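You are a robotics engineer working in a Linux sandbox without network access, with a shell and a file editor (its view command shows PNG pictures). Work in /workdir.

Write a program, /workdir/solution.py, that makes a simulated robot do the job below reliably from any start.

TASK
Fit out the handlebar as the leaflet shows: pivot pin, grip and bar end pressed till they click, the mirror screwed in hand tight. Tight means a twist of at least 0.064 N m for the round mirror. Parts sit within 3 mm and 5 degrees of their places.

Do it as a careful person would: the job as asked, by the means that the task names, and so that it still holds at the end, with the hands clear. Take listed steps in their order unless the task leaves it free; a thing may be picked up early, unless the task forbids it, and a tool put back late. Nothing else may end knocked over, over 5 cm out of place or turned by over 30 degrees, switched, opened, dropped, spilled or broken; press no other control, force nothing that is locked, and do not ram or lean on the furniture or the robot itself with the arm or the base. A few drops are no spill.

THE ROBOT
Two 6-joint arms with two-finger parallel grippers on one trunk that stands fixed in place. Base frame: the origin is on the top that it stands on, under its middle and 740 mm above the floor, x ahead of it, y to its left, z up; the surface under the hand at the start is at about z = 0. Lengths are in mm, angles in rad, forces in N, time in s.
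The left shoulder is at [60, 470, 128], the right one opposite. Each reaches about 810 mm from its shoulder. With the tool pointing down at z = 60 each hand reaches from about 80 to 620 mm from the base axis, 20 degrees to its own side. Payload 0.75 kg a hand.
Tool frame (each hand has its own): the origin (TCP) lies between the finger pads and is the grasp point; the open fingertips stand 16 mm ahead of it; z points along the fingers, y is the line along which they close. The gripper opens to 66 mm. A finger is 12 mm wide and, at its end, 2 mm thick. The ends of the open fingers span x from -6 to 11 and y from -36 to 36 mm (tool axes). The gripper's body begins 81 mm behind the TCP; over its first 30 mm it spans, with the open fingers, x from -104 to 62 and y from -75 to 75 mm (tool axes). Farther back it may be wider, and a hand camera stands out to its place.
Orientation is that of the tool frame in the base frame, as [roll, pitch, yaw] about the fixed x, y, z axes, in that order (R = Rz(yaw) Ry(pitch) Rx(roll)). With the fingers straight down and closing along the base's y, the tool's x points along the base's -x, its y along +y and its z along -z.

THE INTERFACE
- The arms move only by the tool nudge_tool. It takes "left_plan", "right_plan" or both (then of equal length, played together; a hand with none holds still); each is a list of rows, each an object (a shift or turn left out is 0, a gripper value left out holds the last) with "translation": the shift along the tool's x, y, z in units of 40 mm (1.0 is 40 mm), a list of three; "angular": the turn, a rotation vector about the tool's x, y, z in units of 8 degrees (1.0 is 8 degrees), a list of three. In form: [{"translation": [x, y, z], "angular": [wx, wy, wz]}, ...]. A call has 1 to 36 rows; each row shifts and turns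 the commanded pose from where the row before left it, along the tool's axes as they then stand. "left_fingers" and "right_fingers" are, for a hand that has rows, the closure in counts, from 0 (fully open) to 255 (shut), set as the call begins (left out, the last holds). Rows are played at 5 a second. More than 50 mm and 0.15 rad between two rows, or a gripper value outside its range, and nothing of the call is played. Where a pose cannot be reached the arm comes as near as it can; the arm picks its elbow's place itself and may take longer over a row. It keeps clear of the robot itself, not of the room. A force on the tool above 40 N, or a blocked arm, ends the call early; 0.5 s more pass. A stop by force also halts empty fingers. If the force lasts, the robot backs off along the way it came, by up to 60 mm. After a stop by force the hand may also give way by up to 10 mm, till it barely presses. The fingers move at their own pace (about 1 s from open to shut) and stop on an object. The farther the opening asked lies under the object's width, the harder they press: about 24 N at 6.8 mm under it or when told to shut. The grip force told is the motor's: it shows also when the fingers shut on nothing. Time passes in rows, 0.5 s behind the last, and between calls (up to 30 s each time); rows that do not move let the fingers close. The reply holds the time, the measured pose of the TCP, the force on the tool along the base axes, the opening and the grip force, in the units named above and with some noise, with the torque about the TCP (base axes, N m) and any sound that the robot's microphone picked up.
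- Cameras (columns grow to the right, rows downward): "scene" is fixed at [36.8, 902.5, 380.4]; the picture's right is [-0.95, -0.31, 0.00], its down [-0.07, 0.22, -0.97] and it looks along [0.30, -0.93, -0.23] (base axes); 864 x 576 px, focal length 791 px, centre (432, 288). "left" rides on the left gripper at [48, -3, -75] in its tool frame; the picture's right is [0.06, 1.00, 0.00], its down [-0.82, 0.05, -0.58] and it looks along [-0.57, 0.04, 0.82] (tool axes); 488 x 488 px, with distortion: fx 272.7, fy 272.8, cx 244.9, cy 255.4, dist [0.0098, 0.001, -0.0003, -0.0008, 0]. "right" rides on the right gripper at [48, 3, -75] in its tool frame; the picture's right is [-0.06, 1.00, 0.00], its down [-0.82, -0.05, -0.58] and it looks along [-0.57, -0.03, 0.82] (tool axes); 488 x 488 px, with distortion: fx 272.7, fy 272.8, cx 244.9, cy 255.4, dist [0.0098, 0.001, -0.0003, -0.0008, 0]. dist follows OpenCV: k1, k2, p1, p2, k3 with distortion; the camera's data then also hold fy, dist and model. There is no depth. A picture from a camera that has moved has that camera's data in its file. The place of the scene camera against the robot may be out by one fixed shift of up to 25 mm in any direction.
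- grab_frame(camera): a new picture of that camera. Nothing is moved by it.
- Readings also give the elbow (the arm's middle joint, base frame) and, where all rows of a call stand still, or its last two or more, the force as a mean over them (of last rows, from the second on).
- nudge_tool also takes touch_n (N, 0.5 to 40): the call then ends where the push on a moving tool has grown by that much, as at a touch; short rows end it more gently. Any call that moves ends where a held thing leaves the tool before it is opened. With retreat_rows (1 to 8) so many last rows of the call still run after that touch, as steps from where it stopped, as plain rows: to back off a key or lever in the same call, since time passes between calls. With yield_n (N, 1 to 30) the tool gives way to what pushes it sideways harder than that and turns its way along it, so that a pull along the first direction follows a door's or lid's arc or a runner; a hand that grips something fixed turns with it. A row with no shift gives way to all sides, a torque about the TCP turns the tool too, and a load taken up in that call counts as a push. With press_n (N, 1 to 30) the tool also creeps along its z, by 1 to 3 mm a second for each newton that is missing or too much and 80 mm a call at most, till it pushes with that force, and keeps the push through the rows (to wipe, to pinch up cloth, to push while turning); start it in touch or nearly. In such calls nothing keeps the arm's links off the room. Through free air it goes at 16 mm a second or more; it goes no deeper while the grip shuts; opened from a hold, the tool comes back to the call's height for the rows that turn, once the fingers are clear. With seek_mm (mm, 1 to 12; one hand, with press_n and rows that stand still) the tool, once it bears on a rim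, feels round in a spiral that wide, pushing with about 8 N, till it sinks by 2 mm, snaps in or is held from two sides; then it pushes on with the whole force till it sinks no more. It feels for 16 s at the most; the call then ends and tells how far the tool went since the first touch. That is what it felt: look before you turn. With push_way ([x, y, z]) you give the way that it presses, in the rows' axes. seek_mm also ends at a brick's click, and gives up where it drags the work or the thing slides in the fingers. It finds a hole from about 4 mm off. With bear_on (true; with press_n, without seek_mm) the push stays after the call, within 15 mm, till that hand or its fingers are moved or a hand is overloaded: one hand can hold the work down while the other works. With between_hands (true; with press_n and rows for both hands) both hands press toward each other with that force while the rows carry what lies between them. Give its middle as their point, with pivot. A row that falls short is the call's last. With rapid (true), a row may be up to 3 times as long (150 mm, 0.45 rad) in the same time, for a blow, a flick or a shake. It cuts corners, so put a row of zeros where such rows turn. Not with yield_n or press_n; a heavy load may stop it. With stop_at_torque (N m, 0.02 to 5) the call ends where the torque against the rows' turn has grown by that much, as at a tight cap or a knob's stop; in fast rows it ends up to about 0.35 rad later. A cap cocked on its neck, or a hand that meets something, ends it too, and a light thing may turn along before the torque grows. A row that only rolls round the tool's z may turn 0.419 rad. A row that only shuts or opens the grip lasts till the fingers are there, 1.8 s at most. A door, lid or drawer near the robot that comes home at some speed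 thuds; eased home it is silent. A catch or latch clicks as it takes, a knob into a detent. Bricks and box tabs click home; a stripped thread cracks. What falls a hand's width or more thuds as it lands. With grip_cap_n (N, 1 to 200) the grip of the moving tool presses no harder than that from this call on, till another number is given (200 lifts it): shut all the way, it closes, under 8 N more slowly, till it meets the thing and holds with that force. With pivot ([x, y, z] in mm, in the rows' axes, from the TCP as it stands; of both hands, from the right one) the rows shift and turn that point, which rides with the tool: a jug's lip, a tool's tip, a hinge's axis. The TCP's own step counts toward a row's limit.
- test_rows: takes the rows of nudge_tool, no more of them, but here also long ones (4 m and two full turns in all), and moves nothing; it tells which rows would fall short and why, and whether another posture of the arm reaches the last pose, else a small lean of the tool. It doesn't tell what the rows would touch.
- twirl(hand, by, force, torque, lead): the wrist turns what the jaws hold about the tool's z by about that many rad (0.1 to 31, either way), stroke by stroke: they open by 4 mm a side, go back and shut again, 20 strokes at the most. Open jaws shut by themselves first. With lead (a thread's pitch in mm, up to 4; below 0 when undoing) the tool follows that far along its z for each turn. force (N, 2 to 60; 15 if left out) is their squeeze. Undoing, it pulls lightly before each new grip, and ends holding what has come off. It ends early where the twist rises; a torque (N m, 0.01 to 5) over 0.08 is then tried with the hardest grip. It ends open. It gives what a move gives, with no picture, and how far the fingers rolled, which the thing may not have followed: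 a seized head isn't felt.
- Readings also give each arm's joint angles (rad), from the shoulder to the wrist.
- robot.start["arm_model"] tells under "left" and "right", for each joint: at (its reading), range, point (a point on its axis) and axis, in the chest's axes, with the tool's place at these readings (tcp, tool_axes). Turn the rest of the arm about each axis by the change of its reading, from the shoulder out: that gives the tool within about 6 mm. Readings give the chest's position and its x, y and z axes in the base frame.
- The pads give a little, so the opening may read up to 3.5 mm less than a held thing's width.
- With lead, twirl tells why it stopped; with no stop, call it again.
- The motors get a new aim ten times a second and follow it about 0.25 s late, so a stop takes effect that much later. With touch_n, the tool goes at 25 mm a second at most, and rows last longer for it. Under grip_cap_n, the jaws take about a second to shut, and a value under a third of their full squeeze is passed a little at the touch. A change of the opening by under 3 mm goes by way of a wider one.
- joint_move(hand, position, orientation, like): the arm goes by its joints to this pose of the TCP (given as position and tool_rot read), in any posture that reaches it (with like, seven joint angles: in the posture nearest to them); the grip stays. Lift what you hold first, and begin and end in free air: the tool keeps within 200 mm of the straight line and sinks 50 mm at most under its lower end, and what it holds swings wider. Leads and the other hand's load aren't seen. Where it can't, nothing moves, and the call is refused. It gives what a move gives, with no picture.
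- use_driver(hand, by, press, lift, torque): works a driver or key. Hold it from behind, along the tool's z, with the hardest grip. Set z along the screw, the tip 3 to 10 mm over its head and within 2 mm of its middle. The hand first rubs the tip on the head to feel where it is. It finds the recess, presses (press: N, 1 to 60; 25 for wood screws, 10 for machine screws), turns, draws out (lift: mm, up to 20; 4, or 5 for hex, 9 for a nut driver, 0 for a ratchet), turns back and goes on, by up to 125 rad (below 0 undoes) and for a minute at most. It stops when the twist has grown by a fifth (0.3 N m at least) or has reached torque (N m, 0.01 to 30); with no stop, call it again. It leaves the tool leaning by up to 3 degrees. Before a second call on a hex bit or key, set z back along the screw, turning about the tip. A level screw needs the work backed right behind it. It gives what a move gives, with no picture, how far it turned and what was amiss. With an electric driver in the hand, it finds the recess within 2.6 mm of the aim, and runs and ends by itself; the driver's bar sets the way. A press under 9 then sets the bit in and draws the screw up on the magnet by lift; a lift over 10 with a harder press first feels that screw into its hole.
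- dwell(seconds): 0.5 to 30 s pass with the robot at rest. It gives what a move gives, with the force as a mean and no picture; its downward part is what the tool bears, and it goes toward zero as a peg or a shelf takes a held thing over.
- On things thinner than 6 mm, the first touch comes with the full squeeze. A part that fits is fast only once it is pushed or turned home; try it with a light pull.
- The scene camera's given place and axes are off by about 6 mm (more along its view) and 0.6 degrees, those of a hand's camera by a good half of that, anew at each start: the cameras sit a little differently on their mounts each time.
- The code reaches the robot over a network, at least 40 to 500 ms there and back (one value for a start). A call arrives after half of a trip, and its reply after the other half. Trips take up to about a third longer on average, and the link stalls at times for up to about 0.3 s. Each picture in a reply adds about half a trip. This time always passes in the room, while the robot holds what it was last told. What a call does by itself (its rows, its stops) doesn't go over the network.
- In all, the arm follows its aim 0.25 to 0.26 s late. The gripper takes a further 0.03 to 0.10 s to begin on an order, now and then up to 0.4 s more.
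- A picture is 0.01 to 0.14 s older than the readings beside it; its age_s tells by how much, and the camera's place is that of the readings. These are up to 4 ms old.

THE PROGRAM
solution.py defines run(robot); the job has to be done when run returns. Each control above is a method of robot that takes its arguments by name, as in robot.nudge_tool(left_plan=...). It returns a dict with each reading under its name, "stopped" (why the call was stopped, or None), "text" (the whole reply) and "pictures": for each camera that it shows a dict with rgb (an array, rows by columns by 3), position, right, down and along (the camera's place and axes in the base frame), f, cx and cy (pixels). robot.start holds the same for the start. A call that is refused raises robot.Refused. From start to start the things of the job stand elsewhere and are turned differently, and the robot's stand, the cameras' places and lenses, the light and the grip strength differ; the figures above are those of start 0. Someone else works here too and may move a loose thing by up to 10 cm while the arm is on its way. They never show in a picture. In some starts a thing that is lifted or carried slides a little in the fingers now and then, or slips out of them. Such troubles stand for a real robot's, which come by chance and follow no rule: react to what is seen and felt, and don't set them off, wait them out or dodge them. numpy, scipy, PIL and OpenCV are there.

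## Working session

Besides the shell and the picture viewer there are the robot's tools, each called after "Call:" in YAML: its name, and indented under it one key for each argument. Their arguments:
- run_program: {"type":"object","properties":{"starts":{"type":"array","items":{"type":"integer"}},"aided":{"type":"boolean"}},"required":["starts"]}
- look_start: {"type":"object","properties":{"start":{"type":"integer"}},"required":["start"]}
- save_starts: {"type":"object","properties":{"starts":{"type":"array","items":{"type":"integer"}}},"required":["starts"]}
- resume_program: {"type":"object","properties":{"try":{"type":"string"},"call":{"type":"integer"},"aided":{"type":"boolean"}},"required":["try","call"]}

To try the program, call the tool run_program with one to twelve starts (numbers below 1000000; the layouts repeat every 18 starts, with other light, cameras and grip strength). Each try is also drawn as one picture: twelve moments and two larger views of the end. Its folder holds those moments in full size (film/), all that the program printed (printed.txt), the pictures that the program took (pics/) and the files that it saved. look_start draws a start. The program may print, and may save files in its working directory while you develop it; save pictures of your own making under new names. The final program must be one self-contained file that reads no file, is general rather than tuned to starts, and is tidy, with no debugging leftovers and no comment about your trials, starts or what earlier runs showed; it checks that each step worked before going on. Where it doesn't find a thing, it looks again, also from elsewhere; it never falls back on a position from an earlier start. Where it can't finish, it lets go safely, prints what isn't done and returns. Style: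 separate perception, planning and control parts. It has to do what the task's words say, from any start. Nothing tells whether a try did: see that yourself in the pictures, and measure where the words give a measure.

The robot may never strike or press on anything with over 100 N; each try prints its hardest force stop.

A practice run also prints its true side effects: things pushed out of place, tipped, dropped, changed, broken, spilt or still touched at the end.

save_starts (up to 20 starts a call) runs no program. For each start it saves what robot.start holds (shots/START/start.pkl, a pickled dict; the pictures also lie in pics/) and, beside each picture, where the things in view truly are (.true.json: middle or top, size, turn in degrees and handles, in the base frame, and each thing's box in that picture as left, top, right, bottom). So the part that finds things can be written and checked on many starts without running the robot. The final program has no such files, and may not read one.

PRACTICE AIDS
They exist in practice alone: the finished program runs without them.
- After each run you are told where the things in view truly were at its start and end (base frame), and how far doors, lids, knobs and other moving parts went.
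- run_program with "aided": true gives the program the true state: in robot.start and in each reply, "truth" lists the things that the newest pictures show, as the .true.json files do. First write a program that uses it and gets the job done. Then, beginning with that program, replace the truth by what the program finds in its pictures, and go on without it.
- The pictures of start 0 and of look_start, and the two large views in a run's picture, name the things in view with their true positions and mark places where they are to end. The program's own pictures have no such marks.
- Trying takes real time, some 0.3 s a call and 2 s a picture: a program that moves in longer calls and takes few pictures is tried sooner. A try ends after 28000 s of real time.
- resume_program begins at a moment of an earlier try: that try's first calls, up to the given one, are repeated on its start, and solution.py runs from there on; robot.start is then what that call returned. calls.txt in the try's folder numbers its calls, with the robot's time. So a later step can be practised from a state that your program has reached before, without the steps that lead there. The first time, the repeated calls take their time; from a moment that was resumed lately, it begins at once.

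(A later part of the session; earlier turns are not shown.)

```bash
cd /workdir; cat src/a_geometry.py src/c_vision.py
```

```text
"""Fit out a handlebar: lever, pivot pin, thrust ring, throttle tube, grip, bar end, mirror.

Lengths are in mm and angles in rad unless a name says otherwise. Poses are 4 x 4 matrices.
"""
import itertools
from dataclasses import dataclass, field

import cv2
import numpy as np
from scipy.optimize import least_squares
from scipy.spatial import ConvexHull
from scipy.spatial.transform import Rotation

# ======================================================================================
# Geometry
# ======================================================================================

DEG = np.pi / 180
EX, EY, EZ = np.eye(3)


def rotation(vector):
    return cv2.Rodrigues(np.asarray(vector, float).reshape(3, 1))[0]


def rotation_vector(matrix):
    return Rotation.from_matrix(matrix[:3, :3]).as_rotvec()


def pose(position=(0, 0, 0), turn=None):
    matrix = np.eye(4)
    matrix[:3, 3] = position
    if turn is not None:
        matrix[:3, :3] = turn
    return matrix


def shift(x=0.0, y=0.0, z=0.0):
    return pose((x, y, z))


def spin(axis, angle):
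    return pose(turn=rotation(np.asarray(axis) * angle))


def flat_pose(x, y, yaw, z=0.0):
    return pose((x, y, z), rotation(EZ * yaw))


def yaw_of(matrix):
    return np.arctan2(matrix[1, 0], matrix[0, 0])


def inverse(matrix):
    return pose(-matrix[:3, :3].T @ matrix[:3, 3], matrix[:3, :3].T)


def place(matrix, points):
    return np.asarray(points, float) @ matrix[:3, :3].T + matrix[:3, 3]


def step_pose(step):
    """The pose of a six-vector: a shift and a rotation vector."""
    return pose(step[:3], rotation(step[3:]))


def step_between(first, second):
    """The six-vector that leads from one pose to another, in the axes of the first."""
    relative = inverse(first) @ second
    return np.r_[relative[:3, 3], rotation_vector(relative)]


def blend(first, second, share):
    return first @ step_pose(step_between(first, second) * share)


def unit(vector):
    return np.asarray(vector, float) / np.linalg.norm(vector)


def wrap(angle):
    return (angle + np.pi) % (2 * np.pi) - np.pi


def turn_between(first, second):
    """The least rotation that takes one direction to another."""
    axis = np.cross(first, second)
    sine = np.linalg.norm(axis)
    return rotation(axis * np.arctan2(sine, np.dot(first, second)) / max(sine, 1e-12))


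def spread(shifts, turns_deg):
    """A pose covariance from standard deviations along and about the axes."""
    return np.diag(np.r_[np.ones(3) * shifts, np.ones(3) * turns_deg * DEG] ** 2)


def carried(covariance, frame):
    """A pose covariance given in some frame, as it shows at another frame placed within it."""
    turn, (x, y, z) = frame[:3, :3].T, frame[:3, 3]
    lever = np.array([[0, z, -y], [-z, 0, x], [y, -x, 0]])
    change = np.block([[turn, turn @ lever], [np.zeros((3, 3)), turn]])
    return change @ covariance @ change.T


class Piece:
    """A convex solid of one paint. Trust is the weight of its edges in a fit."""

    def __init__(self, points, paint, trust=1.0, creases=True):
        self.points, self.paint, self.trust = np.array(points, float), paint, trust
        hull = ConvexHull(self.points)
        self.planes = hull.equations[np.unique(hull.equations.round(5), axis=0, return_index=True)[1]]
        self.centre = (self.points.min(0) + self.points.max(0)) / 2
        self.radius = np.linalg.norm(self.points - self.centre, axis=1).max()
        face = np.repeat(np.arange(len(hull.simplices)), 3)
        other = hull.neighbors.ravel()
        ends = hull.simplices[:, [[1, 2], [0, 2], [0, 1]]].reshape(-1, 2)
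        first, second = hull.equations[face], hull.equations[other]
        bend = np.sum(first[:, :3] * second[:, :3], axis=1)
        keep = (face < other) & (bend < 0.99999)
        self.ends, self.first, self.second = ends[keep], first[keep], second[keep]
        self.crease = (bend[keep] < 0.6) & creases

    def depth(self, points):
        """How far points lie outside (above 0) or inside (below 0)."""
        return (points @ self.planes[:, :3].T + self.planes[:, 3]).max(axis=1)

    def hides(self, eye, points, grow):
        """Which points cannot be seen from the eye, with the solid grown by a margin."""
        rays = points - eye
        share = np.clip(rays @ (self.centre - eye) / np.sum(rays ** 2, axis=1), 0, 1)
        near = np.linalg.norm(eye + rays * share[:, None] - self.centre, axis=1) < self.radius + grow + 1
        start = self.planes[:, :3] @ eye + self.planes[:, 3] - grow
        slope = rays[near] @ self.planes[:, :3].T
        cut = -start / np.where(np.abs(slope) < 1e-9, 1e-9, slope)
        enter = np.where(slope < 0, cut, 0).max(axis=1, initial=0)
        leave = np.where(slope >= 0, cut, 1).min(axis=1, initial=1)
        near[near] = enter < leave
        return near


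def box(x, y, z, paint, bevel=0.0, **options):
    corners = np.array(list(itertools.product(x, y, z)), float)
    if bevel:
        inward = -np.sign(corners - corners.mean(0)) * bevel
        corners = np.vstack([corners + inward * (1 - axis) for axis in np.eye(3)])
    return Piece(corners, paint, **options)


def lathe(axis, profile, paint, at=(0, 0, 0), sides=32, **options):
    """A solid of revolution about x, y or z (0, 1, 2) from (height, radius) pairs."""
    points = []
    for height, radius in profile:
        angles = np.arange(sides if radius else 1) * 2 * np.pi / sides
        ring = np.c_[np.full(len(angles), height), radius * np.cos(angles), radius * np.sin(angles)]
        points.append(np.roll(ring, axis, axis=1))
    return Piece(np.vstack(points) + at, paint, **options)


def rod(axis, start, end, radius, paint, **options):
    return lathe(axis, [(start, radius), (end, radius)], paint, **options)


def hole(axis, height, side, radius, **options):
    """The mouth of a bore, as a flat mark on the face that looks to one side (1 or -1)."""
    return lathe(axis, [(height + 0.02 * side, radius), (height + 0.06 * side, 0)], None, **options)


def prism(outline, z, paint, **options):
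    return Piece([(x, y, height) for x, y in outline for height in z], paint, **options)


def ball(centre, radius, paint, **options):
    profile = [(-radius * np.cos(a), radius * np.sin(a)) for a in np.linspace(0, np.pi, 11)[1:-1]]
    return lathe(0, [(-radius, 0)] + profile + [(radius, 0)], paint, at=centre, sides=20,
                 creases=False, **options)


def bent_rod(path, width, height, paint, **options):
    """Pieces of an oval rod along a path in the plane z = 0; width and height are half axes."""
    path = np.c_[np.array(path, float), np.zeros(len(path))]
    along = np.diff(path, axis=0)
    along /= np.linalg.norm(along, axis=1)[:, None]
    across = np.cross(EZ, np.vstack([along[:1], along[:-1] + along[1:], along[-1:]]))
    angles = np.arange(20)[:, None] * np.pi / 10
    rings = [point + unit(side) * w * np.cos(angles) + EZ * h * np.sin(angles)
             for point, side, w, h in zip(path, across, width, height)]
    return [Piece(np.vstack(pair), paint, creases=False, **options) for pair in zip(rings, rings[1:])]


# ======================================================================================
# Perception: pictures and the fitting of shapes to their edges
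# ======================================================================================

class View:
    """One picture, the pose of its camera in the base frame, and what hides parts of it."""

    def __init__(self, picture, camera, covers=(), balance=(1, 1, 1)):
        self.rgb = picture["rgb"].astype(np.float32) * np.float32(balance)
        self.smooth = cv2.GaussianBlur(self.rgb, (0, 0), 0.7)
        self.focal = np.array([picture["f"], picture.get("fy", picture["f"])])
        self.middle = np.array([picture["cx"], picture["cy"]]) - 0.5
        self.lens = np.array(picture.get("dist", np.zeros(5)), float)
        self.size = np.array(self.rgb.shape[1::-1])
        self.camera, self.covers = camera, list(covers)
        self._directions = {}

    def project(self, points):
        """Pixels of points given in the camera's frame."""
        depth = np.maximum(points[..., 2], 5.0)
        x, y = np.clip(points[..., 0] / depth, -3, 3), np.clip(points[..., 1] / depth, -3, 3)
        k1, k2, p1, p2, k3 = self.lens
        r2 = np.minimum(x * x + y * y, 2.0)
        gain = 1 + r2 * (k1 + r2 * (k2 + r2 * k3))
        bent = [x * gain + 2 * p1 * x * y + p2 * (r2 + 2 * x * x),
                y * gain + 2 * p2 * x * y + p1 * (r2 + 2 * y * y)]
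        return np.stack(bent, axis=-1) * self.focal + self.middle

    def pixels(self, points):
        return self.project(place(inverse(self.camera), points))

    def rays(self, pixels):
        """Directions in the base frame through pixels."""
        matrix = np.array([[self.focal[0], 0, self.middle[0]], [0, self.focal[1], self.middle[1]], EZ])
        flat = cv2.undistortPoints(np.asarray(pixels, float).reshape(-1, 1, 2), matrix, self.lens)[:, 0]
        return np.c_[flat, np.ones(len(flat))] @ self.camera[:3, :3].T

    def on_level(self, pixels, z):
        rays, eye = self.rays(pixels), self.camera[:3, 3]
        return eye + rays * ((z - eye[2]) / np.minimum(rays[:, 2], -0.02))[:, None]

    def inside(self, pixels, margin=3):
        return np.all((pixels > margin) & (pixels < self.size - 1 - margin), axis=-1)

    def hidden(self, points, grow=1.2):
        """Which points (base frame) lie behind the fingers or another known thing."""
        result = np.zeros(len(points), bool)
        for shape, where in self.covers:
            back = inverse(where)
            eye, local = place(back, self.camera[:3, 3]), place(back, points)
            for piece in shape:
                result |= piece.hides(eye, local, grow)
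        return result

    @staticmethod
    def sample(image, pixels):
        pixels = pixels.astype(np.float32)
        return cv2.remap(image, pixels[..., 0], pixels[..., 1], cv2.INTER_LINEAR,
                         borderMode=cv2.BORDER_CONSTANT)

    def directions(self, blur):
        """The edge field: the doubled angle of the colour gradient, saturating with contrast."""
        if not self._directions:
            image = np.log(cv2.GaussianBlur(self.rgb, (0, 0), 1.0) + 25)
            gx, gy = (cv2.Sobel(image, -1, dx, 1 - dx, scale=0.125) for dx in (1, 0))
            xx, yy, xy = (gx * gx).sum(2), (gy * gy).sum(2), (gx * gy).sum(2)
            self._directions[0] = np.dstack([xx - yy, 2 * xy]) / (xx + yy + 0.003)[..., None]
        if blur not in self._directions:
            self._directions[blur] = cv2.GaussianBlur(self._directions[0], (0, 0), blur)
        return self._directions[blur]


@dataclass
class Outline:
    """Points on the visible edges of a shape, in the shape's frame."""
    points: np.ndarray
    tangents: np.ndarray
    trust: np.ndarray
    piece: np.ndarray
    source: np.ndarray

    def __getitem__(self, index):
        return Outline(*(values[index] for values in vars(self).values()))

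    def __len__(self):
        return len(self.points)


def outline(shape, where, view, spacing=4.0):
    """Samples the edges of a shape that a view shows, about every so many pixels."""
    to_camera = inverse(view.camera) @ where
    eye = inverse(to_camera)[:3, 3]
    rows = [np.zeros((0, 11))]
    for index, piece in enumerate(shape):
        if not piece.trust:
            continue
        first, second = (faces[:, :3] @ eye + faces[:, 3] > 0 for faces in (piece.first, piece.second))
        ends = piece.ends[(first != second) | (piece.crease & first)]
        if not len(ends):
            continue
        start, end = piece.points[ends[:, 0]], piece.points[ends[:, 1]]
        sight = (start + end) / 2 - eye
        lengths = np.linalg.norm(np.cross(end - start, sight), axis=1) / np.sum(sight ** 2, axis=1)
        marks = np.cumsum(lengths) * view.focal[0]
        step = min(spacing, marks[-1] / 12)
        at = np.arange(step / 2, marks[-1], step)
        edge = np.searchsorted(marks, at)
        share = 1 - (marks[edge] - at) / (lengths[edge] * view.focal[0])
        along = (end - start)[edge]
        rows.append(np.c_[start[edge] + along * share[:, None], along / np.linalg.norm(along, axis=1)[:, None],
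                          np.full(len(at), piece.trust), np.full(len(at), index), ends[edge], share])
    rows = np.vstack(rows)
    found = Outline(rows[:, :3], rows[:, 3:6], rows[:, 6], rows[:, 7].astype(int), rows[:, 8:])
    local = place(to_camera, found.points)
    found = found[(local[:, 2] > 20) & view.inside(view.project(local))]
    seen = ~view.hidden(place(where, found.points))
    sight = eye - found.points
    lifted = found.points + 0.3 * sight / np.linalg.norm(sight, axis=1)[:, None]
    for index, piece in enumerate(shape):
        if piece.paint:
            seen &= ~piece.hides(eye, lifted, -0.1) | (found.piece == index)
    return found[seen]


def edge_normals(view, to_camera, edges):
    pixels = view.project(place(to_camera, edges.points))
    along = view.project(place(to_camera, edges.points + 0.1 * edges.tangents)) - pixels
    along /= np.linalg.norm(along, axis=1)[:, None] + 1e-9
    return pixels, np.c_[-along[:, 1], along[:, 0]]


def edge_peaks(view, pixels, normals, reach):
    """Offsets and strengths of the colour edges on a short line across each sample."""
    offsets = np.arange(-reach - 1, reach + 1.01, 0.5)
    line = pixels[:, None] + normals[:, None] * offsets[:, None]
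    along = np.c_[normals[:, 1], -normals[:, 0]][:, None]
    profile = sum(view.sample(view.smooth, line + along * side) for side in (-1.3, 0, 1.3)) / 3
    slope = np.linalg.norm(profile[:, 3:] - profile[:, :-3], axis=2) / 1.5
    level = (profile[:, 3:] + profile[:, :-3]).mean(axis=2) / 2 + 25
    before, middle, after = slope[:, :-2], slope[:, 1:-1], slope[:, 2:]
    peak = (middle > before) & (middle >= after)
    fine = 0.25 * (before - after) / np.minimum(before - 2 * middle + after, -1e-6)
    contrast = (middle / level[:, 1:-1]) ** 2
    strength = np.where(peak, contrast / (contrast + 0.06 ** 2), 0)
    best = np.argsort(-strength, axis=1)[:, :4]
    where = offsets[1:-4] + 0.75 + np.clip(fine, -0.5, 0.5)
    return np.take_along_axis(where, best, 1), np.take_along_axis(strength, best, 1)


@dataclass
class Fit:
    """A fitted pose, its covariance in its own axes, and how well the picture bears it out."""
    pose: np.ndarray
    covariance: np.ndarray
    support: float = 0.0
    count: int = 0
    information: np.ndarray = field(default_factory=lambda: np.zeros((6, 6)))


def field_scores(view, edges, poses, blur):
    """How well the edge field follows an outline at each of many poses."""
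    to_camera = inverse(view.camera) @ poses
    turns = to_camera[:, :3, :3].transpose(0, 2, 1)
    local = edges.points @ turns + to_camera[:, None, :3, 3]
    heading = edges.tangents @ turns
    tx, ty = (heading[..., i] * local[..., 2] - heading[..., 2] * local[..., i] for i in (0, 1))
    seen = view.sample(view.directions(blur), view.project(local))
    match = (seen[..., 0] * (ty * ty - tx * tx) - seen[..., 1] * 2 * tx * ty) / (tx * tx + ty * ty + 1e-9)
    return match @ edges.trust / edges.trust.sum()


def step_poses(steps):
    poses = np.tile(np.eye(4), (len(steps), 1, 1))
    poses[:, :3, :3], poses[:, :3, 3] = Rotation.from_rotvec(steps[:, 3:]).as_matrix(), steps[:, :3]
    return poses


def search_pose(shape, view, guess, covariance):
    """Coarse alignment: a population of poses drawn round the guess closes in on the edge field."""
    edges = outline(shape, guess, view, 6.0)
    if len(edges) < 8:
        return guess
    edges = edges[::len(edges) // 200 + 1]
    random, weights = np.random.default_rng(0), np.linalg.inv(covariance)
    elite = np.zeros((1, 6))
    steps = random.multivariate_normal(np.zeros(6), covariance, 1500, method="cholesky")
    for blur, scale in ((3, 0.5), (3, 0.35), (2, 0.25), (2, 0.15), (1, 0.1), (1, 0.05), (1, 0)):
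        steps = np.vstack([elite, steps])
        scores = field_scores(view, edges, guess @ step_poses(steps), blur)
        scores -= 0.002 * np.sum(steps @ weights * steps, axis=1)
        elite = steps[np.argsort(-scores)[:25]]
        around = 0.3 * np.cov(elite.T) + 0.5 * scale ** 2 * covariance + 1e-9 * covariance
        steps = np.repeat(elite, 16, 0) + random.multivariate_normal(np.zeros(6), around, 400, method="eigh")
    return guess @ step_pose(elite[0])


def match_edges(shape, view, where, reach):
    """The outline at a pose, the nearby edges, and how each sample moves with the pose."""
    edges = outline(shape, where, view)
    to_camera = inverse(view.camera) @ where
    pixels, normals = edge_normals(view, to_camera, edges)
    if len(edges) < 8:
        return None
    moved = [view.project(place(to_camera, edges.points + 0.01 * axis)) - pixels for axis in np.eye(3)]
    pull = np.stack([np.sum(step * normals, axis=1) for step in moved], axis=1) / 0.01
    return (edges, np.c_[pull, np.cross(edges.points, pull)]) + edge_peaks(view, pixels, normals, reach)


def soft_match(offsets, strengths, expected, width):
    """Each sample's most likely edge offset and the belief in it."""
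    misses = offsets - expected[:, None]
    odds = strengths * np.exp(-0.5 * (misses / width) ** 2)
    total = odds.sum(axis=1)
    return np.sum(odds * offsets, axis=1) / (total + 1e-9), total / (total + 0.25)


def fit_pose(shape, view, guess, covariance, search=True):
    """Fits a shape to a view, starting from a guess with that covariance."""
    where = search_pose(shape, view, guess, covariance) if search else guess
    prior = np.linalg.inv(covariance)
    for reach, widths in ((6, (2.5, 2, 1.5, 1.2)), (4, (1.2, 1, 0.8)), (3, (0.8, 0.7, 0.7))):
        matches = match_edges(shape, view, where, reach)
        if matches is None:
            return Fit(guess, covariance)
        edges, slopes, offsets, strengths = matches
        step, back = np.zeros(6), step_between(where, guess)
        for width in widths:
            target, belief = soft_match(offsets, strengths, slopes @ step, width)
            weighted = slopes.T * (belief * edges.trust / (width + 0.3) ** 2)
            information = weighted @ slopes
            step = np.linalg.solve(information + prior, weighted @ target + prior @ back)
        where = where @ step_pose(step)
    support = np.average(belief, weights=edges.trust) / 0.8
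    return Fit(where, np.linalg.inv(information + prior), support, len(edges), information)
```

```bash
cd /workdir; cat dev/k0.py; cat dev/calib.py; cat dev/cal_stub.py; cat dev/cal_parts.py; cat dev/arm_err.py
```

```text
import numpy as np, pickle, time, os
from scipy.spatial.transform import Rotation as Rot
def rpy(r): return Rot.from_euler('xyz', r).as_matrix()
def down(yaw, pitch=0.0):
    R0=np.array([[-1,0,0],[0,1,0],[0,0,-1.]])
    return Rot.from_euler('z',yaw,degrees=True).as_matrix()@Rot.from_euler('y',-pitch,degrees=True).as_matrix()@R0
class A:
    verbose=False
    def __init__(s,robot):
        s.r=robot; s.last=robot.start; s.log=[]
        s.cmd={h:(np.array(s.last[h+'_position']),rpy(s.last[h+'_tool_rot'])) for h in('left','right')}
    def meas(s,h): return np.array(s.last[h+'_position']),rpy(s.last[h+'_tool_rot'])
    def rows(s,h,p,R,step=30,astep=0.12):
        p0,R0=s.cmd[h]
        rv=Rot.from_matrix(R0.T@R).as_rotvec()
        n=int(max(1,np.ceil(np.linalg.norm(p-p0)/step),np.ceil(np.linalg.norm(rv)/astep)))
        rows=[];Rk=R0
        for k in range(n):
            rows.append({'translation':list(map(float,Rk.T@(p-p0)/n/40)),'angular':list(map(float,rv/n/np.radians(8)))})
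            Rk=Rk@Rot.from_rotvec(rv/n).as_matrix()
        return rows
    def go(s,h,p,R,step=30,**kw):
        p=np.array(p,float)
        rows=s.rows(h,p,R,step)
        for i in range(0,len(rows),36):
            t=time.time()
            s.last=s.r.nudge_tool(**{h+'_plan':rows[i:i+36]},**kw)
        s.cmd[h]=(p,R)
        pm,Rm=s.meas(h)
        if s.verbose: print('go',h,p.round(1),'err',(pm-p).round(1),np.degrees(Rot.from_matrix(Rm@R.T).as_rotvec()).round(2),'F',s.last[h+'_wrist_force'],s.last['stopped'],list(s.last.get('pictures',{})),round(time.time()-t,2))
        return s.last
    def snap(s,c):
        t=time.time()
        r=s.r.grab_frame(camera=c); s.log.append(r); return r
def Rz(a): c,s=np.cos(a),np.sin(a); return np.array([[c,-s,0],[s,c,0],[0,0,1.]])
def Ry(a): c,s=np.cos(a),np.sin(a); return np.array([[c,0,s],[0,1,0],[-s,0,c]])
def Rx(a): c,s=np.cos(a),np.sin(a); return np.array([[1,0,0],[0,c,-s],[0,s,c]])
L1=np.hypot(300,59.55); A1=np.arctan2(59.55,300); L2=300.; L3=199.7
def q6(h,r):
    q=np.array(r[h+'_joint angles'])[[0,1,3,4,5,6]]
    return q*(np.array([-1,1,1,-1,1,-1]) if h=='left' else 1)
def fk(h,q,frames=False):
    S=np.array([60,470 if h=='left' else -470,128.])
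    R0=Rz(q[0]); E=S+R0@Ry(q[1]+A1)@[0,0,L1]
    R2=R0@Ry(q[1]+q[2]); W=E+R2[:,2]*L2
    R3=R2@Rz(q[3]); R4=R3@Ry(q[4]); R=R4@Rz(q[5]); p=W+R[:,2]*L3
    if frames:
        ax=[np.array([0,0,1.]),R0[:,1],R0[:,1],R2[:,2],R3[:,1],R4[:,2]]; pts=[S,S,E,W,W,W]
        return p,R,np.array([np.r_[np.cross(a,p-o),a] for a,o in zip(ax,pts)]).T
    return p,R
def ik(h,p,R):
    S=np.array([60,470 if h=='left' else -470,128.])
    W=p-R[:,2]*L3-S; q0=np.arctan2(W[1],W[0]); r=np.hypot(W[0],W[1]); d=np.linalg.norm(W)
    c=(d*d-L1*L1-L2*L2)/(2*L1*L2)
    if abs(c)>1: return None
    b=np.arccos(c); a=np.arctan2(r,W[2])-np.arctan2(L2*np.sin(b),L1+L2*c)
    q1=a-A1;q2=b+A1
    M=(Rz(q0)@Ry(q1+q2)).T@R
    return np.array([q0,q1,q2,np.arctan2(M[1,2],M[0,2]),np.arccos(np.clip(M[2,2],-1,1)),np.arctan2(M[2,1],-M[2,0])])
def look(cam,target,spin,h):
    """tool pose so that the hand camera at cam looks at target, tool yaw near spin"""
    al=np.array(target,float)-cam; al/=np.linalg.norm(al)
    y=Rz(np.radians(spin))@[0,1,0]; y-=al*(al@y); y/=np.linalg.norm(y)
    C=np.c_[y,np.cross(al,y),al]
    Ct=np.c_[[0,1,0],[-.82,0,-.572],[-.572,0,.82]]
    R=Rot.from_matrix(C@Ct.T).as_matrix()
    return np.array(cam)-R@[48,0,-75],R
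import sys,pickle,json,time; sys.path.insert(0,'/workdir/dev')
exec(open('/workdir/src/a_geometry.py').read()); exec(open('/workdir/src/c_vision.py').read())
import k0
from sheet import sheet
np.set_printoptions(suppress=True,linewidth=200,precision=2)
def campose(p): 
    R=Rotation.from_matrix(np.c_[p['right'],p['down'],p['along']]).as_matrix(); return pose(p['position'],R)
def toolpose(h,r): return pose(r[h+'_position'],k0.rpy(r[h+'_tool_rot']))
def draw(view,items,scale=2,crop=None,gamma=.75):
    im=(255*(np.clip(view.rgb[...,::-1],0,255)/255)**gamma).astype('uint8')
    im=cv2.resize(im,None,fx=scale,fy=scale,interpolation=cv2.INTER_CUBIC); allp=[]
    for k,(shape,where) in enumerate(items):
        e=outline(shape,where,view,3.0); px=view.pixels(place(where,e.points)); allp.append(px)
        for u in (px+.5)*scale-.5: cv2.circle(im,tuple(np.round(u*16).astype(int)),12,[(0,255,255),(255,0,255),(0,255,0),(0,128,255),(255,255,0)][k%5],-1,cv2.LINE_AA,4)
    if crop:
        px=np.vstack(allp); c=(px.min(0)+px.max(0))/2 if len(px) else np.array([244,244])
        if not np.isscalar(crop): c=view.pixels(np.array(crop[1],float)); crop=crop[0]
        a=np.clip(c-crop/2,0,view.size-crop).astype(int)*scale; im=im[a[1]:a[1]+crop*scale,a[0]:a[0]+crop*scale]
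    return im
def calibrate(build,P,free,views,poses,cov,rounds=((5,2),(4,1.5),(3,1.0),(3,.8),(3,.7),(3,.7)),sig=3.0,local=None,group=None,guess=None):
    P=dict(P);P0=dict(P);g=list(guess or poses);poses=list(poses);prior=np.linalg.inv(cov);n=len(free)
    for reach,width in rounds:
        cache={}
        H=np.eye(n)/sig**2; b=np.array([P0[k]-P[k] for k in free])/sig**2; blocks={}; res=[]
        for i,v in enumerate(views):
            key=local[i] if local else None
            if key not in cache:
                a_=(key,) if local else (); cache[key]=(build(P,*a_),[build({**P,k:P[k]+0.01},*a_) for k in free])
            shape,alt=cache[key]
            m=match_edges(shape,v,poses[i],reach)
            if m is None: continue
            e,J,off,st=m; t,bel=soft_match(off,st,np.zeros(len(e)),width); w=bel*e.trust/(width+.3)**2
            D=np.zeros((len(e),n))
            for k in range(n):
                for pi in np.unique(e.piece):
                    d=(alt[k][pi].points-shape[pi].points)/.01
                    if not d.any(): continue
                    s=e.piece==pi; a=e.source[s]
                    D[s,k]=np.sum((d[a[:,0].astype(int)]*(1-a[:,2:])+d[a[:,1].astype(int)]*a[:,2:])*J[s,:3],1)
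            k=group[i] if group else i
            if k not in blocks: blocks[k]=[prior.copy(),np.zeros((6,n)),prior@step_between(poses[i],g[i]),[]]
            bl=blocks[k]; bl[0]+=(J.T*w)@J; bl[1]+=(J.T*w)@D; bl[2]+=(J.T*w)@t; bl[3].append(i)
            H+=(D.T*w)@D; b+=(D.T*w)@t; res.append((np.average(bel,weights=e.trust)/.8,np.sqrt(np.average(t**2,weights=w))))
        for A,B,c,_ in blocks.values(): H-=B.T@np.linalg.solve(A,B); b-=B.T@np.linalg.solve(A,c)
        d=np.linalg.solve(H,b) if n else np.zeros(0)
        for k,x in zip(free,d): P[k]+=x
        for A,B,c,idx in blocks.values():
            new=poses[idx[0]]@step_pose(np.linalg.solve(A,c-B@d))
            for i in idx: poses[i]=new
    sd=np.sqrt(np.diag(np.linalg.inv(H)))
    print(' '.join('%s=%.2f(%.2f)'%(k,P[k],s) for k,s in zip(free,sd))); res=np.array(res); print('support',res[:,0],'rms',res[:,1].mean())
    return P,poses
S6=pickle.load(open('/workdir/runs/006_start0/log.pkl','rb'))
S4=pickle.load(open('/workdir/runs/004_start10/log.pkl','rb'))[1]
def fingers(w):
    out=[]
    for s in(-1,1):
        m=lambda pts:(np.array(pts)+[0,w/2,0])*[1,s,1]
        out.append(Piece(m([(8.6,-.1,16),(8.6,1.8,16),(-1.3,-.1,16),(-1.3,1.8,16),(-25.1,6.5,-50),(-25.1,20,-50),(19,6,-37),(20.2,26.1,-40.7)]),'black',creases=False))
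        out.append(Piece(m([(x,y,z) for x,z in((-25,-50),(21,-38),(26,-44),(28,-52),(26,-80),(-25,-80)) for y in(6.5,29)]),'black',trust=0))
    return out
F66=fingers(66); _mount={}
def mkview(key,h,r,p):
    """view with the mount corrected by the finger fit; camera pose = read tool pose * mount"""
    T=toolpose(h,r); M=inverse(T)@campose(p)
    if (key,h) not in _mount:
        s=pickle.load(open(f'/workdir/shots/{key}/start.pkl','rb')); M0=inverse(toolpose(h,s))@campose(s['pictures'][h])
        _mount[key,h]=inverse(fit_pose(F66,View(s['pictures'][h],M0),np.eye(4),spread(3,.25)).pose)
    v=View(p,T@_mount[key,h]@M,[(F66 if r[h+'_gripper_width']>65 else fingers(r[h+'_gripper_width']),T)]); v.tool=T; v.r=r; v.h=h
    return v
def camcov(view,where,t=5,r=2): return carried(spread(t,r),inverse(view.tool)@where)
class NS:
    def __init__(s,P): s.__dict__.update(P)
exec(open('/workdir/dev/calib.py').read())
import os
P=dict(ph=14,px0=-134,px1=-104,py=20,pz=110,bx=-119,by=13,bz=114,br=6,az=90,ar=11,ae=100,a0=-136,cx0=-88,cx1=-60,cy0=-19,cy1=19,cz0=74,cz1=106,mx=-74,my=0,mz=117,mr=10,mh=4,ex0=-88,ex1=-59,ey=49,e3=100,e2=95,e1=85,e0=80,ew=-84,hx=-73,hy=35,hr=3.2,sx0=-57,sx1=-27,sr=24,sc=3,rx0=-49,rx1=-34,ry=8,rz=117,yx=-42,yr=4,yy=-28,yz=90,ry0=-11,ry1=5,ar2=10.8,aj=68,yy2=24.5,br2=6,bl=140,bw=60)
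def build(P):
    p=NS(P); A=(0,0,p.az)
    return [box((-140,140),(-60,60),(0,p.ph),'blue'),box((p.px0,p.px1),(-p.py,p.py),(p.ph,p.pz),'blue',bevel=1.2),
     *[prism([(p.bx+p.br*np.sin(a),s*p.by+p.br*np.cos(a)) for a in np.arange(6)*np.pi/3],(p.pz,p.bz),'brass') for s in(-1,1)],
     rod(0,p.sx1,p.aj,p.ar,'steel',at=A,trust=.5),rod(0,p.aj,p.ae,p.ar2,'steel',at=A,trust=.5),rod(0,p.px1,p.cx0,p.ar,'steel',at=A,trust=.3),
     box((p.cx0,p.cx1),(p.cy0,p.cy1),(p.cz0,p.cz1),'black',bevel=1.2),rod(2,p.cz1,p.mz,p.mr,'black',at=(p.mx,p.my,0)),hole(2,p.mz,1,p.mh,at=(p.mx,p.my,0)),
     box((p.ex0,p.ex1),(p.yy2,p.ey),(p.e2,p.e3),'black'),box((p.ex0,p.ex1),(p.yy2,p.ey),(p.e0,p.e1),'black'),box((p.ex0,p.ew),(p.yy2,p.ey),(p.e1,p.e2),'black'),hole(2,p.e3,1,p.hr,at=(p.hx,p.hy,0)),
     lathe(0,[(p.sx0,p.sr-p.sc),(p.sx0+p.sc,p.sr),(p.sx1-p.sc,p.sr),(p.sx1,p.sr-p.sc)],'black',at=A),
     box((p.rx0,p.rx1),(p.ry0,p.ry1),(108,p.rz),'red',bevel=1),rod(1,p.yy,-22,p.yr,'yellow',at=(p.yx,0,p.yz))]
views=[mkview(10,h,r,p) for h,r,p in S4]; G=[flat_pose(328,-48,-90*DEG)]*len(views)
views+=[mkview(0,h,r,p) for t,h,r,p,_ in S6 if t=='slot']; G+=[flat_pose(308,-34,89*DEG)]*6
if os.path.exists('/tmp/stub.pkl'): P.update(pickle.load(open('/tmp/stub.pkl','rb'))[0])
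for a in sys.argv[1:]: k,v=a.split('='); P[k]=float(v)
sh=build(P); t=time.time()
fits=[fit_pose(sh,v,g,camcov(v,g,6,2.)) for v,g in zip(views,G)]; print((time.time()-t)/len(views),np.array([f.support for f in fits]))
ok=[i for i,f in enumerate(fits) if f.support>.45]
P,poses=calibrate(build,P,[k for k in P if k not in('ph','a0','ry','br2','bl','bw')],[views[i] for i in ok],[fits[i].pose for i in ok],spread(10,5),rounds=((6,2.5),(5,2),(4,1.5),(3,1.0),(3,.8),(3,.7)))
for i,p in zip(ok,poses): fits[i].pose=p
pickle.dump((P,[(v.h,v.r,v.tool,g,f.pose) for v,g,f in zip(views,G,fits)]),open('/tmp/stub.pkl','wb'))
sh=build(P)
sheet([draw(views[i],[(sh,fits[i].pose)],3,(200,place(fits[i].pose,[-70,10,95]))) for i in(0,4,10,32,35,36)],'/tmp/s.png',3)
exec(open('/workdir/dev/calib.py').read())
T={t['name']:t for t in json.load(open('shots/0/pics/000_scene.true.json'))['things']}
fr=lambda n:flat_pose(*T[n]['centre'][:2],T[n]['yaw']*DEG)
V=[mkview(0,h,r,p) for t,h,r,p,_ in S6]
GB,LB=fr('grip board'),fr('lever board')
def ring(P): p=NS(P); return [rod(0,-p.t,p.t,18,'ringblue')]+[hole(0,s*p.t,s,p.ri) for s in(-1,1)]
def tube(P): p=NS(P); return [rod(0,-59.5,p.f,p.rf,'cream'),rod(0,p.f,59.5,p.r,'cream'),hole(0,-59.5,-1,p.ri),hole(0,59.5,1,p.ri2)]
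def grip(P): p=NS(P); return [rod(0,-59,p.f,p.rf,'black'),rod(0,p.f,p.b0,p.r,'black'),rod(0,p.b0,p.b1,p.rb,'mint'),rod(0,p.b1,59,p.re,'black'),hole(0,-59,-1,p.ri),hole(0,59,1,p.ri)]
def barend(P): p=NS(P); return [lathe(0,[(-28,p.r0),(p.x0,p.r1),(p.x1,p.r1)],'black'),rod(0,p.x1,p.x2,p.r2,'steel'),lathe(0,[(p.x2,p.r3),(p.x3,p.r4),(p.x4,p.r4),(28,p.r5)],'red')]
def pin(P): p=NS(P); return [rod(2,-16.5,p.z,p.r,'brass'),lathe(2,[(p.z,p.rh),(15.8,p.rh),(16.5,p.rh-.7)],'brass')]
def lever(P):
    p=NS(P); path=[(p.x0,p.y0),(p.x1,p.y1),(p.x2,p.y2),(p.x3,p.y3),(p.x4,p.y4)]
    return [box((p.hx0,p.hx1),(-p.hy,p.hy),(-p.t,p.t),'steel'),*[hole(2,s*p.t,s,p.hr) for s in(-1,1)],
      prism([(p.hx1,p.na),(p.nx1,p.ny1),(p.nx2,p.ny2),(p.hx1,p.nb)],(-p.nt,p.nt),'steel'),
      *bent_rod(path,[p.w0,p.w1,p.w2,p.w3,p.w4],[p.h0,p.h1,p.h2,p.h3,p.h4],'steel'),ball((p.bx,p.by,0),p.br,'steel')]
def mirror(P):
    p=NS(P); a=np.arange(40)*np.pi/20
    oval=lambda y,k:np.c_[(42-k)*np.cos(a),y+0*a,p.zc+(p.b-k)*np.sin(a)]
    return [Piece(np.vstack([oval(p.y0,0),oval(p.y1,0),oval(p.y2,p.k)]),'black'),Piece(np.vstack([oval(p.y0-.02,p.g),[[0,p.y0-.06,p.zc]]]),None),
      rod(2,p.n1,p.zc-p.b,p.sr,'steel',trust=.5),lathe(2,[(p.n0,p.nr),(p.n1,p.nr)],'steel',sides=6,trust=.5)]
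def lboard(P):
    p=NS(P); return [box((-110,110),(-140,140),(0,p.t),'board'),box((-p.a,p.a),(p.ay-p.a,p.ay+p.a),(p.t,p.az),'wood'),box((p.bx-p.b,p.bx+p.b),(p.by-p.b,p.by+p.b),(p.t,p.bz),'wood'),
     box((p.cx-p.c,p.cx+p.c),(p.cy-p.cl,p.cy+p.cl),(p.t,p.cz),'wood'),box((p.dx-p.d,p.dx+p.d),(p.dy-p.d,p.dy+p.d),(p.t,33),'wood')]
jobs=dict(ring=(ring,dict(t=2.5,ri=11.6),GB@shift(-60,-95,30),range(10,15)),
tube=(tube,dict(f=-54.5,rf=19,r=14,ri=11.6,ri2=11.6),GB@shift(-.5,-20,31),range(10,30)),
grip=(grip,dict(f=-55,rf=22,r=17.5,b0=50,b1=56,rb=18.5,re=18.5,ri=14.5),GB@shift(-1,65,35),range(15,25)),
barend=(barend,dict(r0=7,x0=-26,r1=8.5,x1=-2,x2=3,r2=11,r3=15,x3=5,r4=15.5,x4=21,r5=10),GB@shift(42,-95,29),range(25,30)),
pin=(pin,dict(z=4,r=3,rh=6.5),flat_pose(323,168,0,16.5),[48,49,50,57,58,59]),
lever=(lever,dict(hx0=-9,hx1=14,hy=10,t=4,hr=3.3,na=-4,nb=9.5,nx1=34,ny1=11.5,nx2=29.5,ny2=17,nt=3.5,x0=32,y0=14,x1=50,y1=22.5,x2=76,y2=23,x3=110,y3=21,x4=143,y4=25,w0=4,w1=4.3,w2=4.3,w3=4.3,w4=4,h0=4,h1=4.5,h2=4.5,h3=4.5,h4=4.5,bx=148,by=26,br=8),fr('brake lever')@shift(-73,-14,6),range(40,48)),
mirror=(mirror,dict(zc=130,b=35,y0=-5,y1=3,y2=12,k=20,g=3,n0=10,n1=20,sr=4,nr=8),LB@shift(0,85,12),range(51,57)),
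lboard=(lboard,dict(t=9,a=13,ay=85,az=22,bx=-66,by=-26,b=14,bz=20,cx=25,cy=0,c=7,cl=13,cz=19,dx=41,dy=-95,d=6.5),LB,list(range(40,60))))
import os
store=pickle.load(open('/tmp/parts.pkl','rb')) if os.path.exists('/tmp/parts.pkl') else {}
ims=[]
for name in sys.argv[1].split(','):
    build,P,g,idx=jobs[name]; P.update(store.get(name,{}))
    for a in sys.argv[2:]:
        k,v=a.split('='); P[k]=float(v)
    sh=build(P); vs=[V[i] for i in idx if len(outline(sh,g,V[i]))>20]
    cov=lambda v:camcov(v,g,4,1.5)+spread(1.5,1)
    fits=[fit_pose(sh,v,g,cov(v)) for v in vs]; ok=[i for i,f in enumerate(fits) if f.support>.4]; print(name,np.array([f.support for f in fits]))
    vs=[vs[i] for i in ok]
    free=[k for k in P if not(name=='lever' and k in('bx','by'))]
    P,poses=calibrate(build,P,free,vs,[fits[i].pose for i in ok],spread(5,2),rounds=((6,2.5),(5,2),(4,1.5),(3,1.0),(3,.8),(3,.7))); store[name]=P
    sh=build(P); n=np.argsort([-len(outline(sh,p,v)) for p,v in zip(poses,vs)])[[0,1,-1]]
    big=name in('lever','tube','grip','mirror','lboard')
    ims+=[draw(vs[i],[(sh,poses[i])],*((1,480) if name=='lboard' else (2,240) if big else (4,120))) for i in n]
pickle.dump(store,open('/tmp/parts.pkl','wb')); sheet(ims,'/tmp/s.png',6 if len(ims)>9 else 3,.67 if len(ims)>9 else 1)
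exec(open('/workdir/dev/calib.py').read())
D=pickle.load(open('/tmp/stub.pkl','rb'))[1]
def sk(v): return np.array([[0,-v[2],v[1]],[v[2],0,-v[0]],[-v[1],v[0],0]])
for h in('right','left'):
    rows=[d for d in D[:32] if d[0]==h]; Y=[];F=[]
    for _,r,T,g,f in rows:
        true=g@inverse(f)@T
        q=k0.ik(h,T[:3,3],T[:3,:3]); J=k0.fk(h,q,True)[2]; R=T[:3,:3]; p=T[:3,3]
        y=np.r_[true[:3,3]-p,rotation_vector(true@inverse(T))]; Y.append(y)
        tool=np.kron(np.eye(2),R); base=np.block([[np.eye(3),-sk(p-[300,0,100])],[np.zeros((3,3)),np.eye(3)]])
        com=p-R[:,2]*110; grav=(J[:3]+np.cross(J[3:].T,com-p).T)[2]
        w=np.r_[np.array(r[h+'_wrist_force']),np.array(r[h+'_torque'])*1000]
        sg=np.sign(grav)
        F.append(dict(off=J*.03,tool=tool*[1,1,1,.01,.01,.01],base=base*[3,3,3,.02,.02,.02],grav=J*grav*1e-4,tau=J*(J.T@w)*1e-5,sign=J*sg*.01,gain=J*(q-[np.sign(q[0]),.4,1.2,0,1.4,0])*.02,
          toolrot=tool[:,3:]*.03,baserot=np.eye(6)[:,3:]*.03,
          linpos=np.kron(np.eye(6)[:,:3],(p-[300,0,180])[None])*.02,linrot=np.kron(np.eye(6)[:,3:],(p-[300,0,180])[None])*1e-4))
    Y=np.array(Y); W=np.array([1,1,1,200,200,200])/.3
    print(h);print(np.c_[Y[:,:3],Y[:,3:]*57.3][::3])
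    for names in(['off','base','tool'],['off','base','tool','grav'],['off','base','tool','tau'],['off','base','tool','sign'],['off','base','tool','gain'],['off','base','tool','grav','gain'],['base','tool'],['base','tool','toolrot','linpos','linrot'],['off','base','tool','grav','gain','linpos','linrot']):
        X=np.array([np.hstack([f[n] for n in names]) for f in F])*W[:,None]; E=[]
        for i in range(len(Y)):
            A=np.delete(X,i,0).reshape(-1,X.shape[2]); b=(np.delete(Y,i,0)*W).ravel()
            c=np.linalg.solve(A.T@A+np.eye(A.shape[1]),A.T@b); E.append(Y[i]-X[i]@c/W)
        print(names,np.sqrt(np.mean(np.square(E),0))*[1,1,1,57.3,57.3,57.3])
```

View /workdir/start0/pics/000_scene.png

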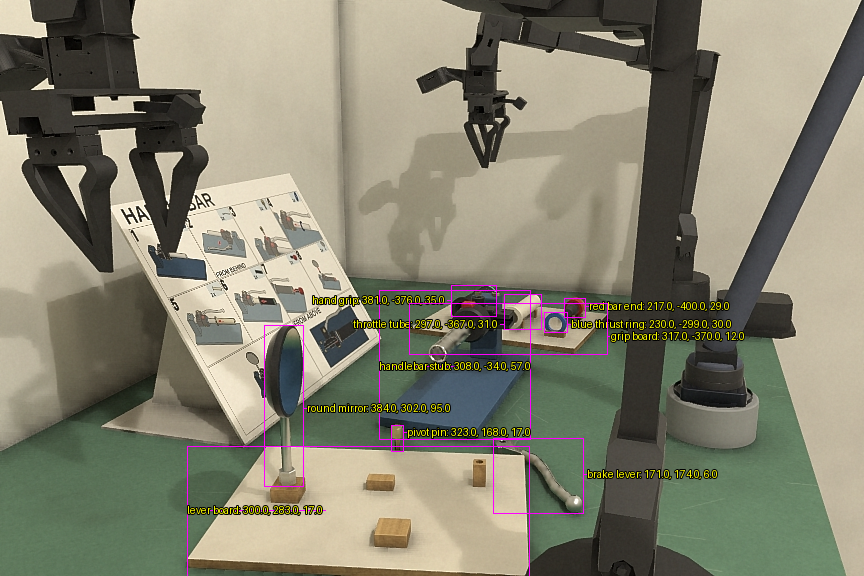

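```bash
cd /workdir; cat solution.py; cat shots/0/pics/000_scene.true.json | head -80; ls shots/0 shots/0/pics; cat dev/sheet.py
```

```text
import numpy as np, pickle, time, os
from scipy.spatial.transform import Rotation as Rot
def rpy(r): return Rot.from_euler('xyz', r).as_matrix()
def down(yaw, pitch=0.0):
    R0=np.array([[-1,0,0],[0,1,0],[0,0,-1.]])
    return Rot.from_euler('z',yaw,degrees=True).as_matrix()@Rot.from_euler('y',-pitch,degrees=True).as_matrix()@R0
class A:
    verbose=False
    def __init__(s,robot):
        s.r=robot; s.last=robot.start; s.log=[]
        s.cmd={h:(np.array(s.last[h+'_position']),rpy(s.last[h+'_tool_rot'])) for h in('left','right')}
    def meas(s,h): return np.array(s.last[h+'_position']),rpy(s.last[h+'_tool_rot'])
    def rows(s,h,p,R,step=30,astep=0.12):
        p0,R0=s.cmd[h]
        rv=Rot.from_matrix(R0.T@R).as_rotvec()
        n=int(max(1,np.ceil(np.linalg.norm(p-p0)/step),np.ceil(np.linalg.norm(rv)/astep)))
        rows=[];Rk=R0
        for k in range(n):
            rows.append({'translation':list(map(float,Rk.T@(p-p0)/n/40)),'angular':list(map(float,rv/n/np.radians(8)))})
            Rk=Rk@Rot.from_rotvec(rv/n).as_matrix()
        return rows
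    def go(s,h,p,R,step=30,**kw):
        p=np.array(p,float)
        rows=s.rows(h,p,R,step)
        for i in range(0,len(rows),36):
            t=time.time()
            s.last=s.r.nudge_tool(**{h+'_plan':rows[i:i+36]},**kw)
        s.cmd[h]=(p,R)
        pm,Rm=s.meas(h)
        if s.verbose: print('go',h,p.round(1),'err',(pm-p).round(1),np.degrees(Rot.from_matrix(Rm@R.T).as_rotvec()).round(2),'F',s.last[h+'_wrist_force'],s.last['stopped'],list(s.last.get('pictures',{})),round(time.time()-t,2))
        return s.last
    def snap(s,c):
        t=time.time()
        r=s.r.grab_frame(camera=c); s.log.append(r); return r
def Rz(a): c,s=np.cos(a),np.sin(a); return np.array([[c,-s,0],[s,c,0],[0,0,1.]])
def Ry(a): c,s=np.cos(a),np.sin(a); return np.array([[c,0,s],[0,1,0],[-s,0,c]])
def Rx(a): c,s=np.cos(a),np.sin(a); return np.array([[1,0,0],[0,c,-s],[0,s,c]])
L1=np.hypot(300,59.55); A1=np.arctan2(59.55,300); L2=300.; L3=199.7
def q6(h,r):
    q=np.array(r[h+'_joint angles'])[[0,1,3,4,5,6]]
    return q*(np.array([-1,1,1,-1,1,-1]) if h=='left' else 1)
def fk(h,q,frames=False):
    S=np.array([60,470 if h=='left' else -470,128.])
    R0=Rz(q[0]); E=S+R0@Ry(q[1]+A1)@[0,0,L1]
    R2=R0@Ry(q[1]+q[2]); W=E+R2[:,2]*L2
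    R3=R2@Rz(q[3]); R4=R3@Ry(q[4]); R=R4@Rz(q[5]); p=W+R[:,2]*L3
    if frames:
        ax=[np.array([0,0,1.]),R0[:,1],R0[:,1],R2[:,2],R3[:,1],R4[:,2]]; pts=[S,S,E,W,W,W]
        return p,R,np.array([np.r_[np.cross(a,p-o),a] for a,o in zip(ax,pts)]).T
    return p,R
def ik(h,p,R):
    S=np.array([60,470 if h=='left' else -470,128.])
    W=p-R[:,2]*L3-S; q0=np.arctan2(W[1],W[0]); r=np.hypot(W[0],W[1]); d=np.linalg.norm(W)
    c=(d*d-L1*L1-L2*L2)/(2*L1*L2)
    if abs(c)>1: return None
    b=np.arccos(c); a=np.arctan2(r,W[2])-np.arctan2(L2*np.sin(b),L1+L2*c)
    q1=a-A1;q2=b+A1
    M=(Rz(q0)@Ry(q1+q2)).T@R
    return np.array([q0,q1,q2,np.arctan2(M[1,2],M[0,2]),np.arccos(np.clip(M[2,2],-1,1)),np.arctan2(M[2,1],-M[2,0])])
def look(cam,target,spin,h):
    """tool pose so that the hand camera at cam looks at target, tool yaw near spin"""
    al=np.array(target,float)-cam; al/=np.linalg.norm(al)
    y=Rz(np.radians(spin))@[0,1,0]; y-=al*(al@y); y/=np.linalg.norm(y)
    C=np.c_[y,np.cross(al,y),al]
    Ct=np.c_[[0,1,0],[-.82,0,-.572],[-.572,0,.82]]
    R=Rot.from_matrix(C@Ct.T).as_matrix()
    return np.array(cam)-R@[48,0,-75],R
def run(robot):
    a=A(robot); shots=[]
    T={t['name']:t for t in robot.start['truth']}
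    st=T['handlebar stub']; c=np.array(st['centre']); c[2]=0; Rs=Rz(np.radians(st['yaw']))
    rng=np.random.default_rng(1)
    def shot(h,tag):
        r=a.go(h,*a.cmd[h]); s=a.snap(h); shots.append((tag,h,{k:v for k,v in r.items() if k!='pictures'},s['pictures'][h],s['truth']))
    def views(h,tag,tg,n,dr,elr,zmin,azr=(0,360),up=0):
        k=0
        for tries in range(20000):
            if k>=n: break
            az=np.radians(rng.uniform(*azr)); el=np.radians(rng.uniform(*elr)); d=rng.uniform(*dr)
            cam=tg+d*np.array([np.cos(az)*np.cos(el),np.sin(az)*np.cos(el),np.sin(el)])
            p,R=look(cam,tg,rng.uniform(-180,180),h)
            R=R@Ry(np.radians(-18)); p=cam-R@[48,0,-75]
            q=ik(h,p,R)
            if q is None or q[2]<0.4 or q[2]>2.6 or q[1]>1.1 or not .4<q[4]<2.1 or abs(q[3])>1.3 or abs(q[5])>2.2 or p[2]<zmin or p[0]>450 or np.hypot(*p[:2])<170 or R[2,2]>-.45: continue
            body=p[:,None]+R@np.array([[x,y,-81] for x in(-104,62) for y in(-75,75)]+[[0,40,16],[0,-40,16]]).T
            if body[2,:4].min()<max(zmin,135) or body[2].min()<zmin-20: continue
            if h=='left' and min(np.hypot(*(body[:2].T-T['round mirror']['centre'][:2]).T).min(),np.hypot(*(p[:2]-T['round mirror']['centre'][:2])))<120 and p[2]<200: continue
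            q0=ik(h,*a.cmd[h])
            if abs(q0[5]-q[5])>2.0: continue
            if up: a.go(h,a.cmd[h][0]+[0,0,up],a.cmd[h][1]); a.go(h,p+[0,0,up],R)
            a.go(h,p,R); shot(h,tag); k+=1
    C=lambda n:np.array(T[n]['centre'])
    for h,sg in(('right',1),('left',-1)):
        p=np.array([400,-430*sg,300.]); a.go(h,p,down(0,35))
        for f in(0,60,120,180,255):
            a.go(h,p,down(0,35),**{h+'_fingers':f}); a.go(h,p,down(0,35)); shot(h,'fingers')
        a.go(h,p,down(0,35),**{h+'_fingers':0})
    h='right'
    for n in('blue thrust ring','throttle tube','hand grip','red bar end'):
        views(h,n,C(n),5,(130,170),(35,90),85)
    views(h,'board',C('grip board'),4,(280,340),(60,90),150)
    a.go(h,[330,-330,280],down(0))
    h='left'
    a.go(h,[230,200,260],down(0))
    views(h,'slot',c+Rs@[-70,35,90],6,(130,170),(15,45),125,azr=(90,170),up=50)
    a.go(h,[230,200,200],down(0))
    views(h,'brake lever',C('brake lever'),8,(140,180),(35,90),70)
    views(h,'pivot pin',C('pivot pin'),3,(120,170),(35,90),70,azr=(150,230))
    a.go(h,[230,200,260],down(0))
    views(h,'round mirror',C('round mirror'),6,(220,260),(20,60),215)
    views(h,'board',C('lever board'),3,(300,340),(60,90),215)
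    pickle.dump(shots,open('log.pkl','wb'))
{"time_s": 0.0, "things": [{"name": "handlebar stub", "centre": [308.0, -34.0, 57.0], "size": [280.0, 120.0, 113.0], "yaw": 89.0, "tilt": 0, "foot_top_z": [0.0, 113.0], "box": [379, 290, 530, 439]}, {"name": "brake lever", "centre": [171.0, 174.0, 6.0], "size": [163.0, 48.0, 16.0], "yaw": 118.0, "tilt": 1, "foot_top_z": [-4.0, 16.0], "box": [493, 438, 583, 513]}, {"name": "blue thrust ring", "centre": [230.0, -299.0, 30.0], "size": [36.0, 36.0, 5.0], "yaw": -61.0, "tilt": 90, "foot_top_z": [12.0, 48.0], "box": [544, 312, 567, 332]}, {"name": "throttle tube", "centre": [297.0, -367.0, 31.0], "size": [38.0, 38.0, 119.0], "yaw": -80.0, "tilt": 90, "foot_top_z": [12.0, 50.0], "box": [504, 294, 541, 329]}, {"name": "pivot pin", "centre": [323.0, 168.0, 17.0], "size": [13.0, 13.0, 33.0], "yaw": 3.0, "tilt": 0, "foot_top_z": [0.0, 33.0], "box": [391, 425, 403, 451]}, {"name": "hand grip", "centre": [381.0, -376.0, 35.0], "size": [44.0, 44.0, 118.0], "yaw": 91.0, "tilt": 90, "foot_top_z": [13.0, 57.0], "box": [451, 285, 496, 316]}, {"name": "red bar end", "centre": [217.0, -400.0, 29.0], "size": [31.0, 31.0, 56.0], "yaw": 83.0, "tilt": 91, "foot_top_z": [13.0, 45.0], "box": [564, 298, 585, 317]}, {"name": "round mirror", "centre": [384.0, 302.0, 95.0], "size": [84.0, 20.0, 165.0], "yaw": -77.0, "tilt": 0, "foot_top_z": [12.0, 177.0], "box": [264, 325, 303, 486]}, {"name": "grip board", "centre": [317.0, -370.0, 12.0], "size": [220.0, 280.0, 23.0], "yaw": -97.0, "tilt": 0, "foot_top_z": [0.0, 23.0], "box": [409, 303, 607, 354]}, {"name": "lever board", "centre": [300.0, 283.0, 17.0], "size": [220.0, 280.0, 33.0], "yaw": -77.0, "tilt": 0, "foot_top_z": [0.0, 33.0], "box": [187, 446, 529, 576]}, {"name": "teal t-shirt", "centre": [465.0,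 742.0, 38.0], "corners": [[527.0, 829.0, 47.0], [333.0, 785.0, 15.0], [382.0, 627.0, 6.0], [592.0, 710.0, 18.0]], "top_z": 98.0, "own_corners": [[337.0, 791.0, 6.0], [407.0, 634.0, 6.0], [484.0, 661.0, 18.0], [428.0, 795.0, 5.0]], "lies_open": 0.13, "neck": [508.0, 660.0, 8.0]}, {"name": "washing basket", "centre": [343.0, 734.0, 43.0], "size": [285.0, 510.0, 85.0], "yaw": -90.0, "tilt": 0, "foot_top_z": [0.0, 85.0]}, {"name": "teal t-shirt", "centre": [213.0, 732.0, 40.0], "corners": [[235.0, 860.0, 23.0], [99.0, 670.0, 71.0], [244.0, 607.0, 20.0], [327.0, 743.0, 19.0]], "top_z": 96.0, "own_corners": [[278.0, 752.0, 6.0], [266.0, 762.0, 6.0], [298.0, 727.0, 5.0], [249.0, 847.0, 44.0]], "lies_open": 0.12, "neck": [165.0, 764.0, 80.0]}]}shots/0:
pics
start.pkl

shots/0/pics:
000_left.json
000_left.png
000_left.true.json
000_right.json
000_right.png
000_right.true.json
000_scene.json
000_scene.png
000_scene.true.json
import sys,cv2,numpy as np
def sheet(files,out,cols=3,scale=1.0):
    ims=[]
    for f in files:
        im=cv2.imread(f) if isinstance(f,str) else f
        if scale!=1: im=cv2.resize(im,None,fx=scale,fy=scale,interpolation=cv2.INTER_CUBIC if scale>1 else cv2.INTER_AREA)
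        if isinstance(f,str): cv2.putText(im,f.split('/')[-1][:-4],(4,14),0,0.5,(0,0,255),1)
        ims.append(im)
    h=max(i.shape[0] for i in ims);w=max(i.shape[1] for i in ims)
    ims=[cv2.copyMakeBorder(i,0,h-i.shape[0],0,w-i.shape[1],0) for i in ims]
    while len(ims)%cols: ims.append(np.zeros_like(ims[0]))
    cv2.imwrite(out,np.vstack([np.hstack(ims[k:k+cols]) for k in range(0,len(ims),cols)]))
if __name__=='__main__':
    sheet(sys.argv[3:],'/tmp/s.png',int(sys.argv[1]),float(sys.argv[2]))
```

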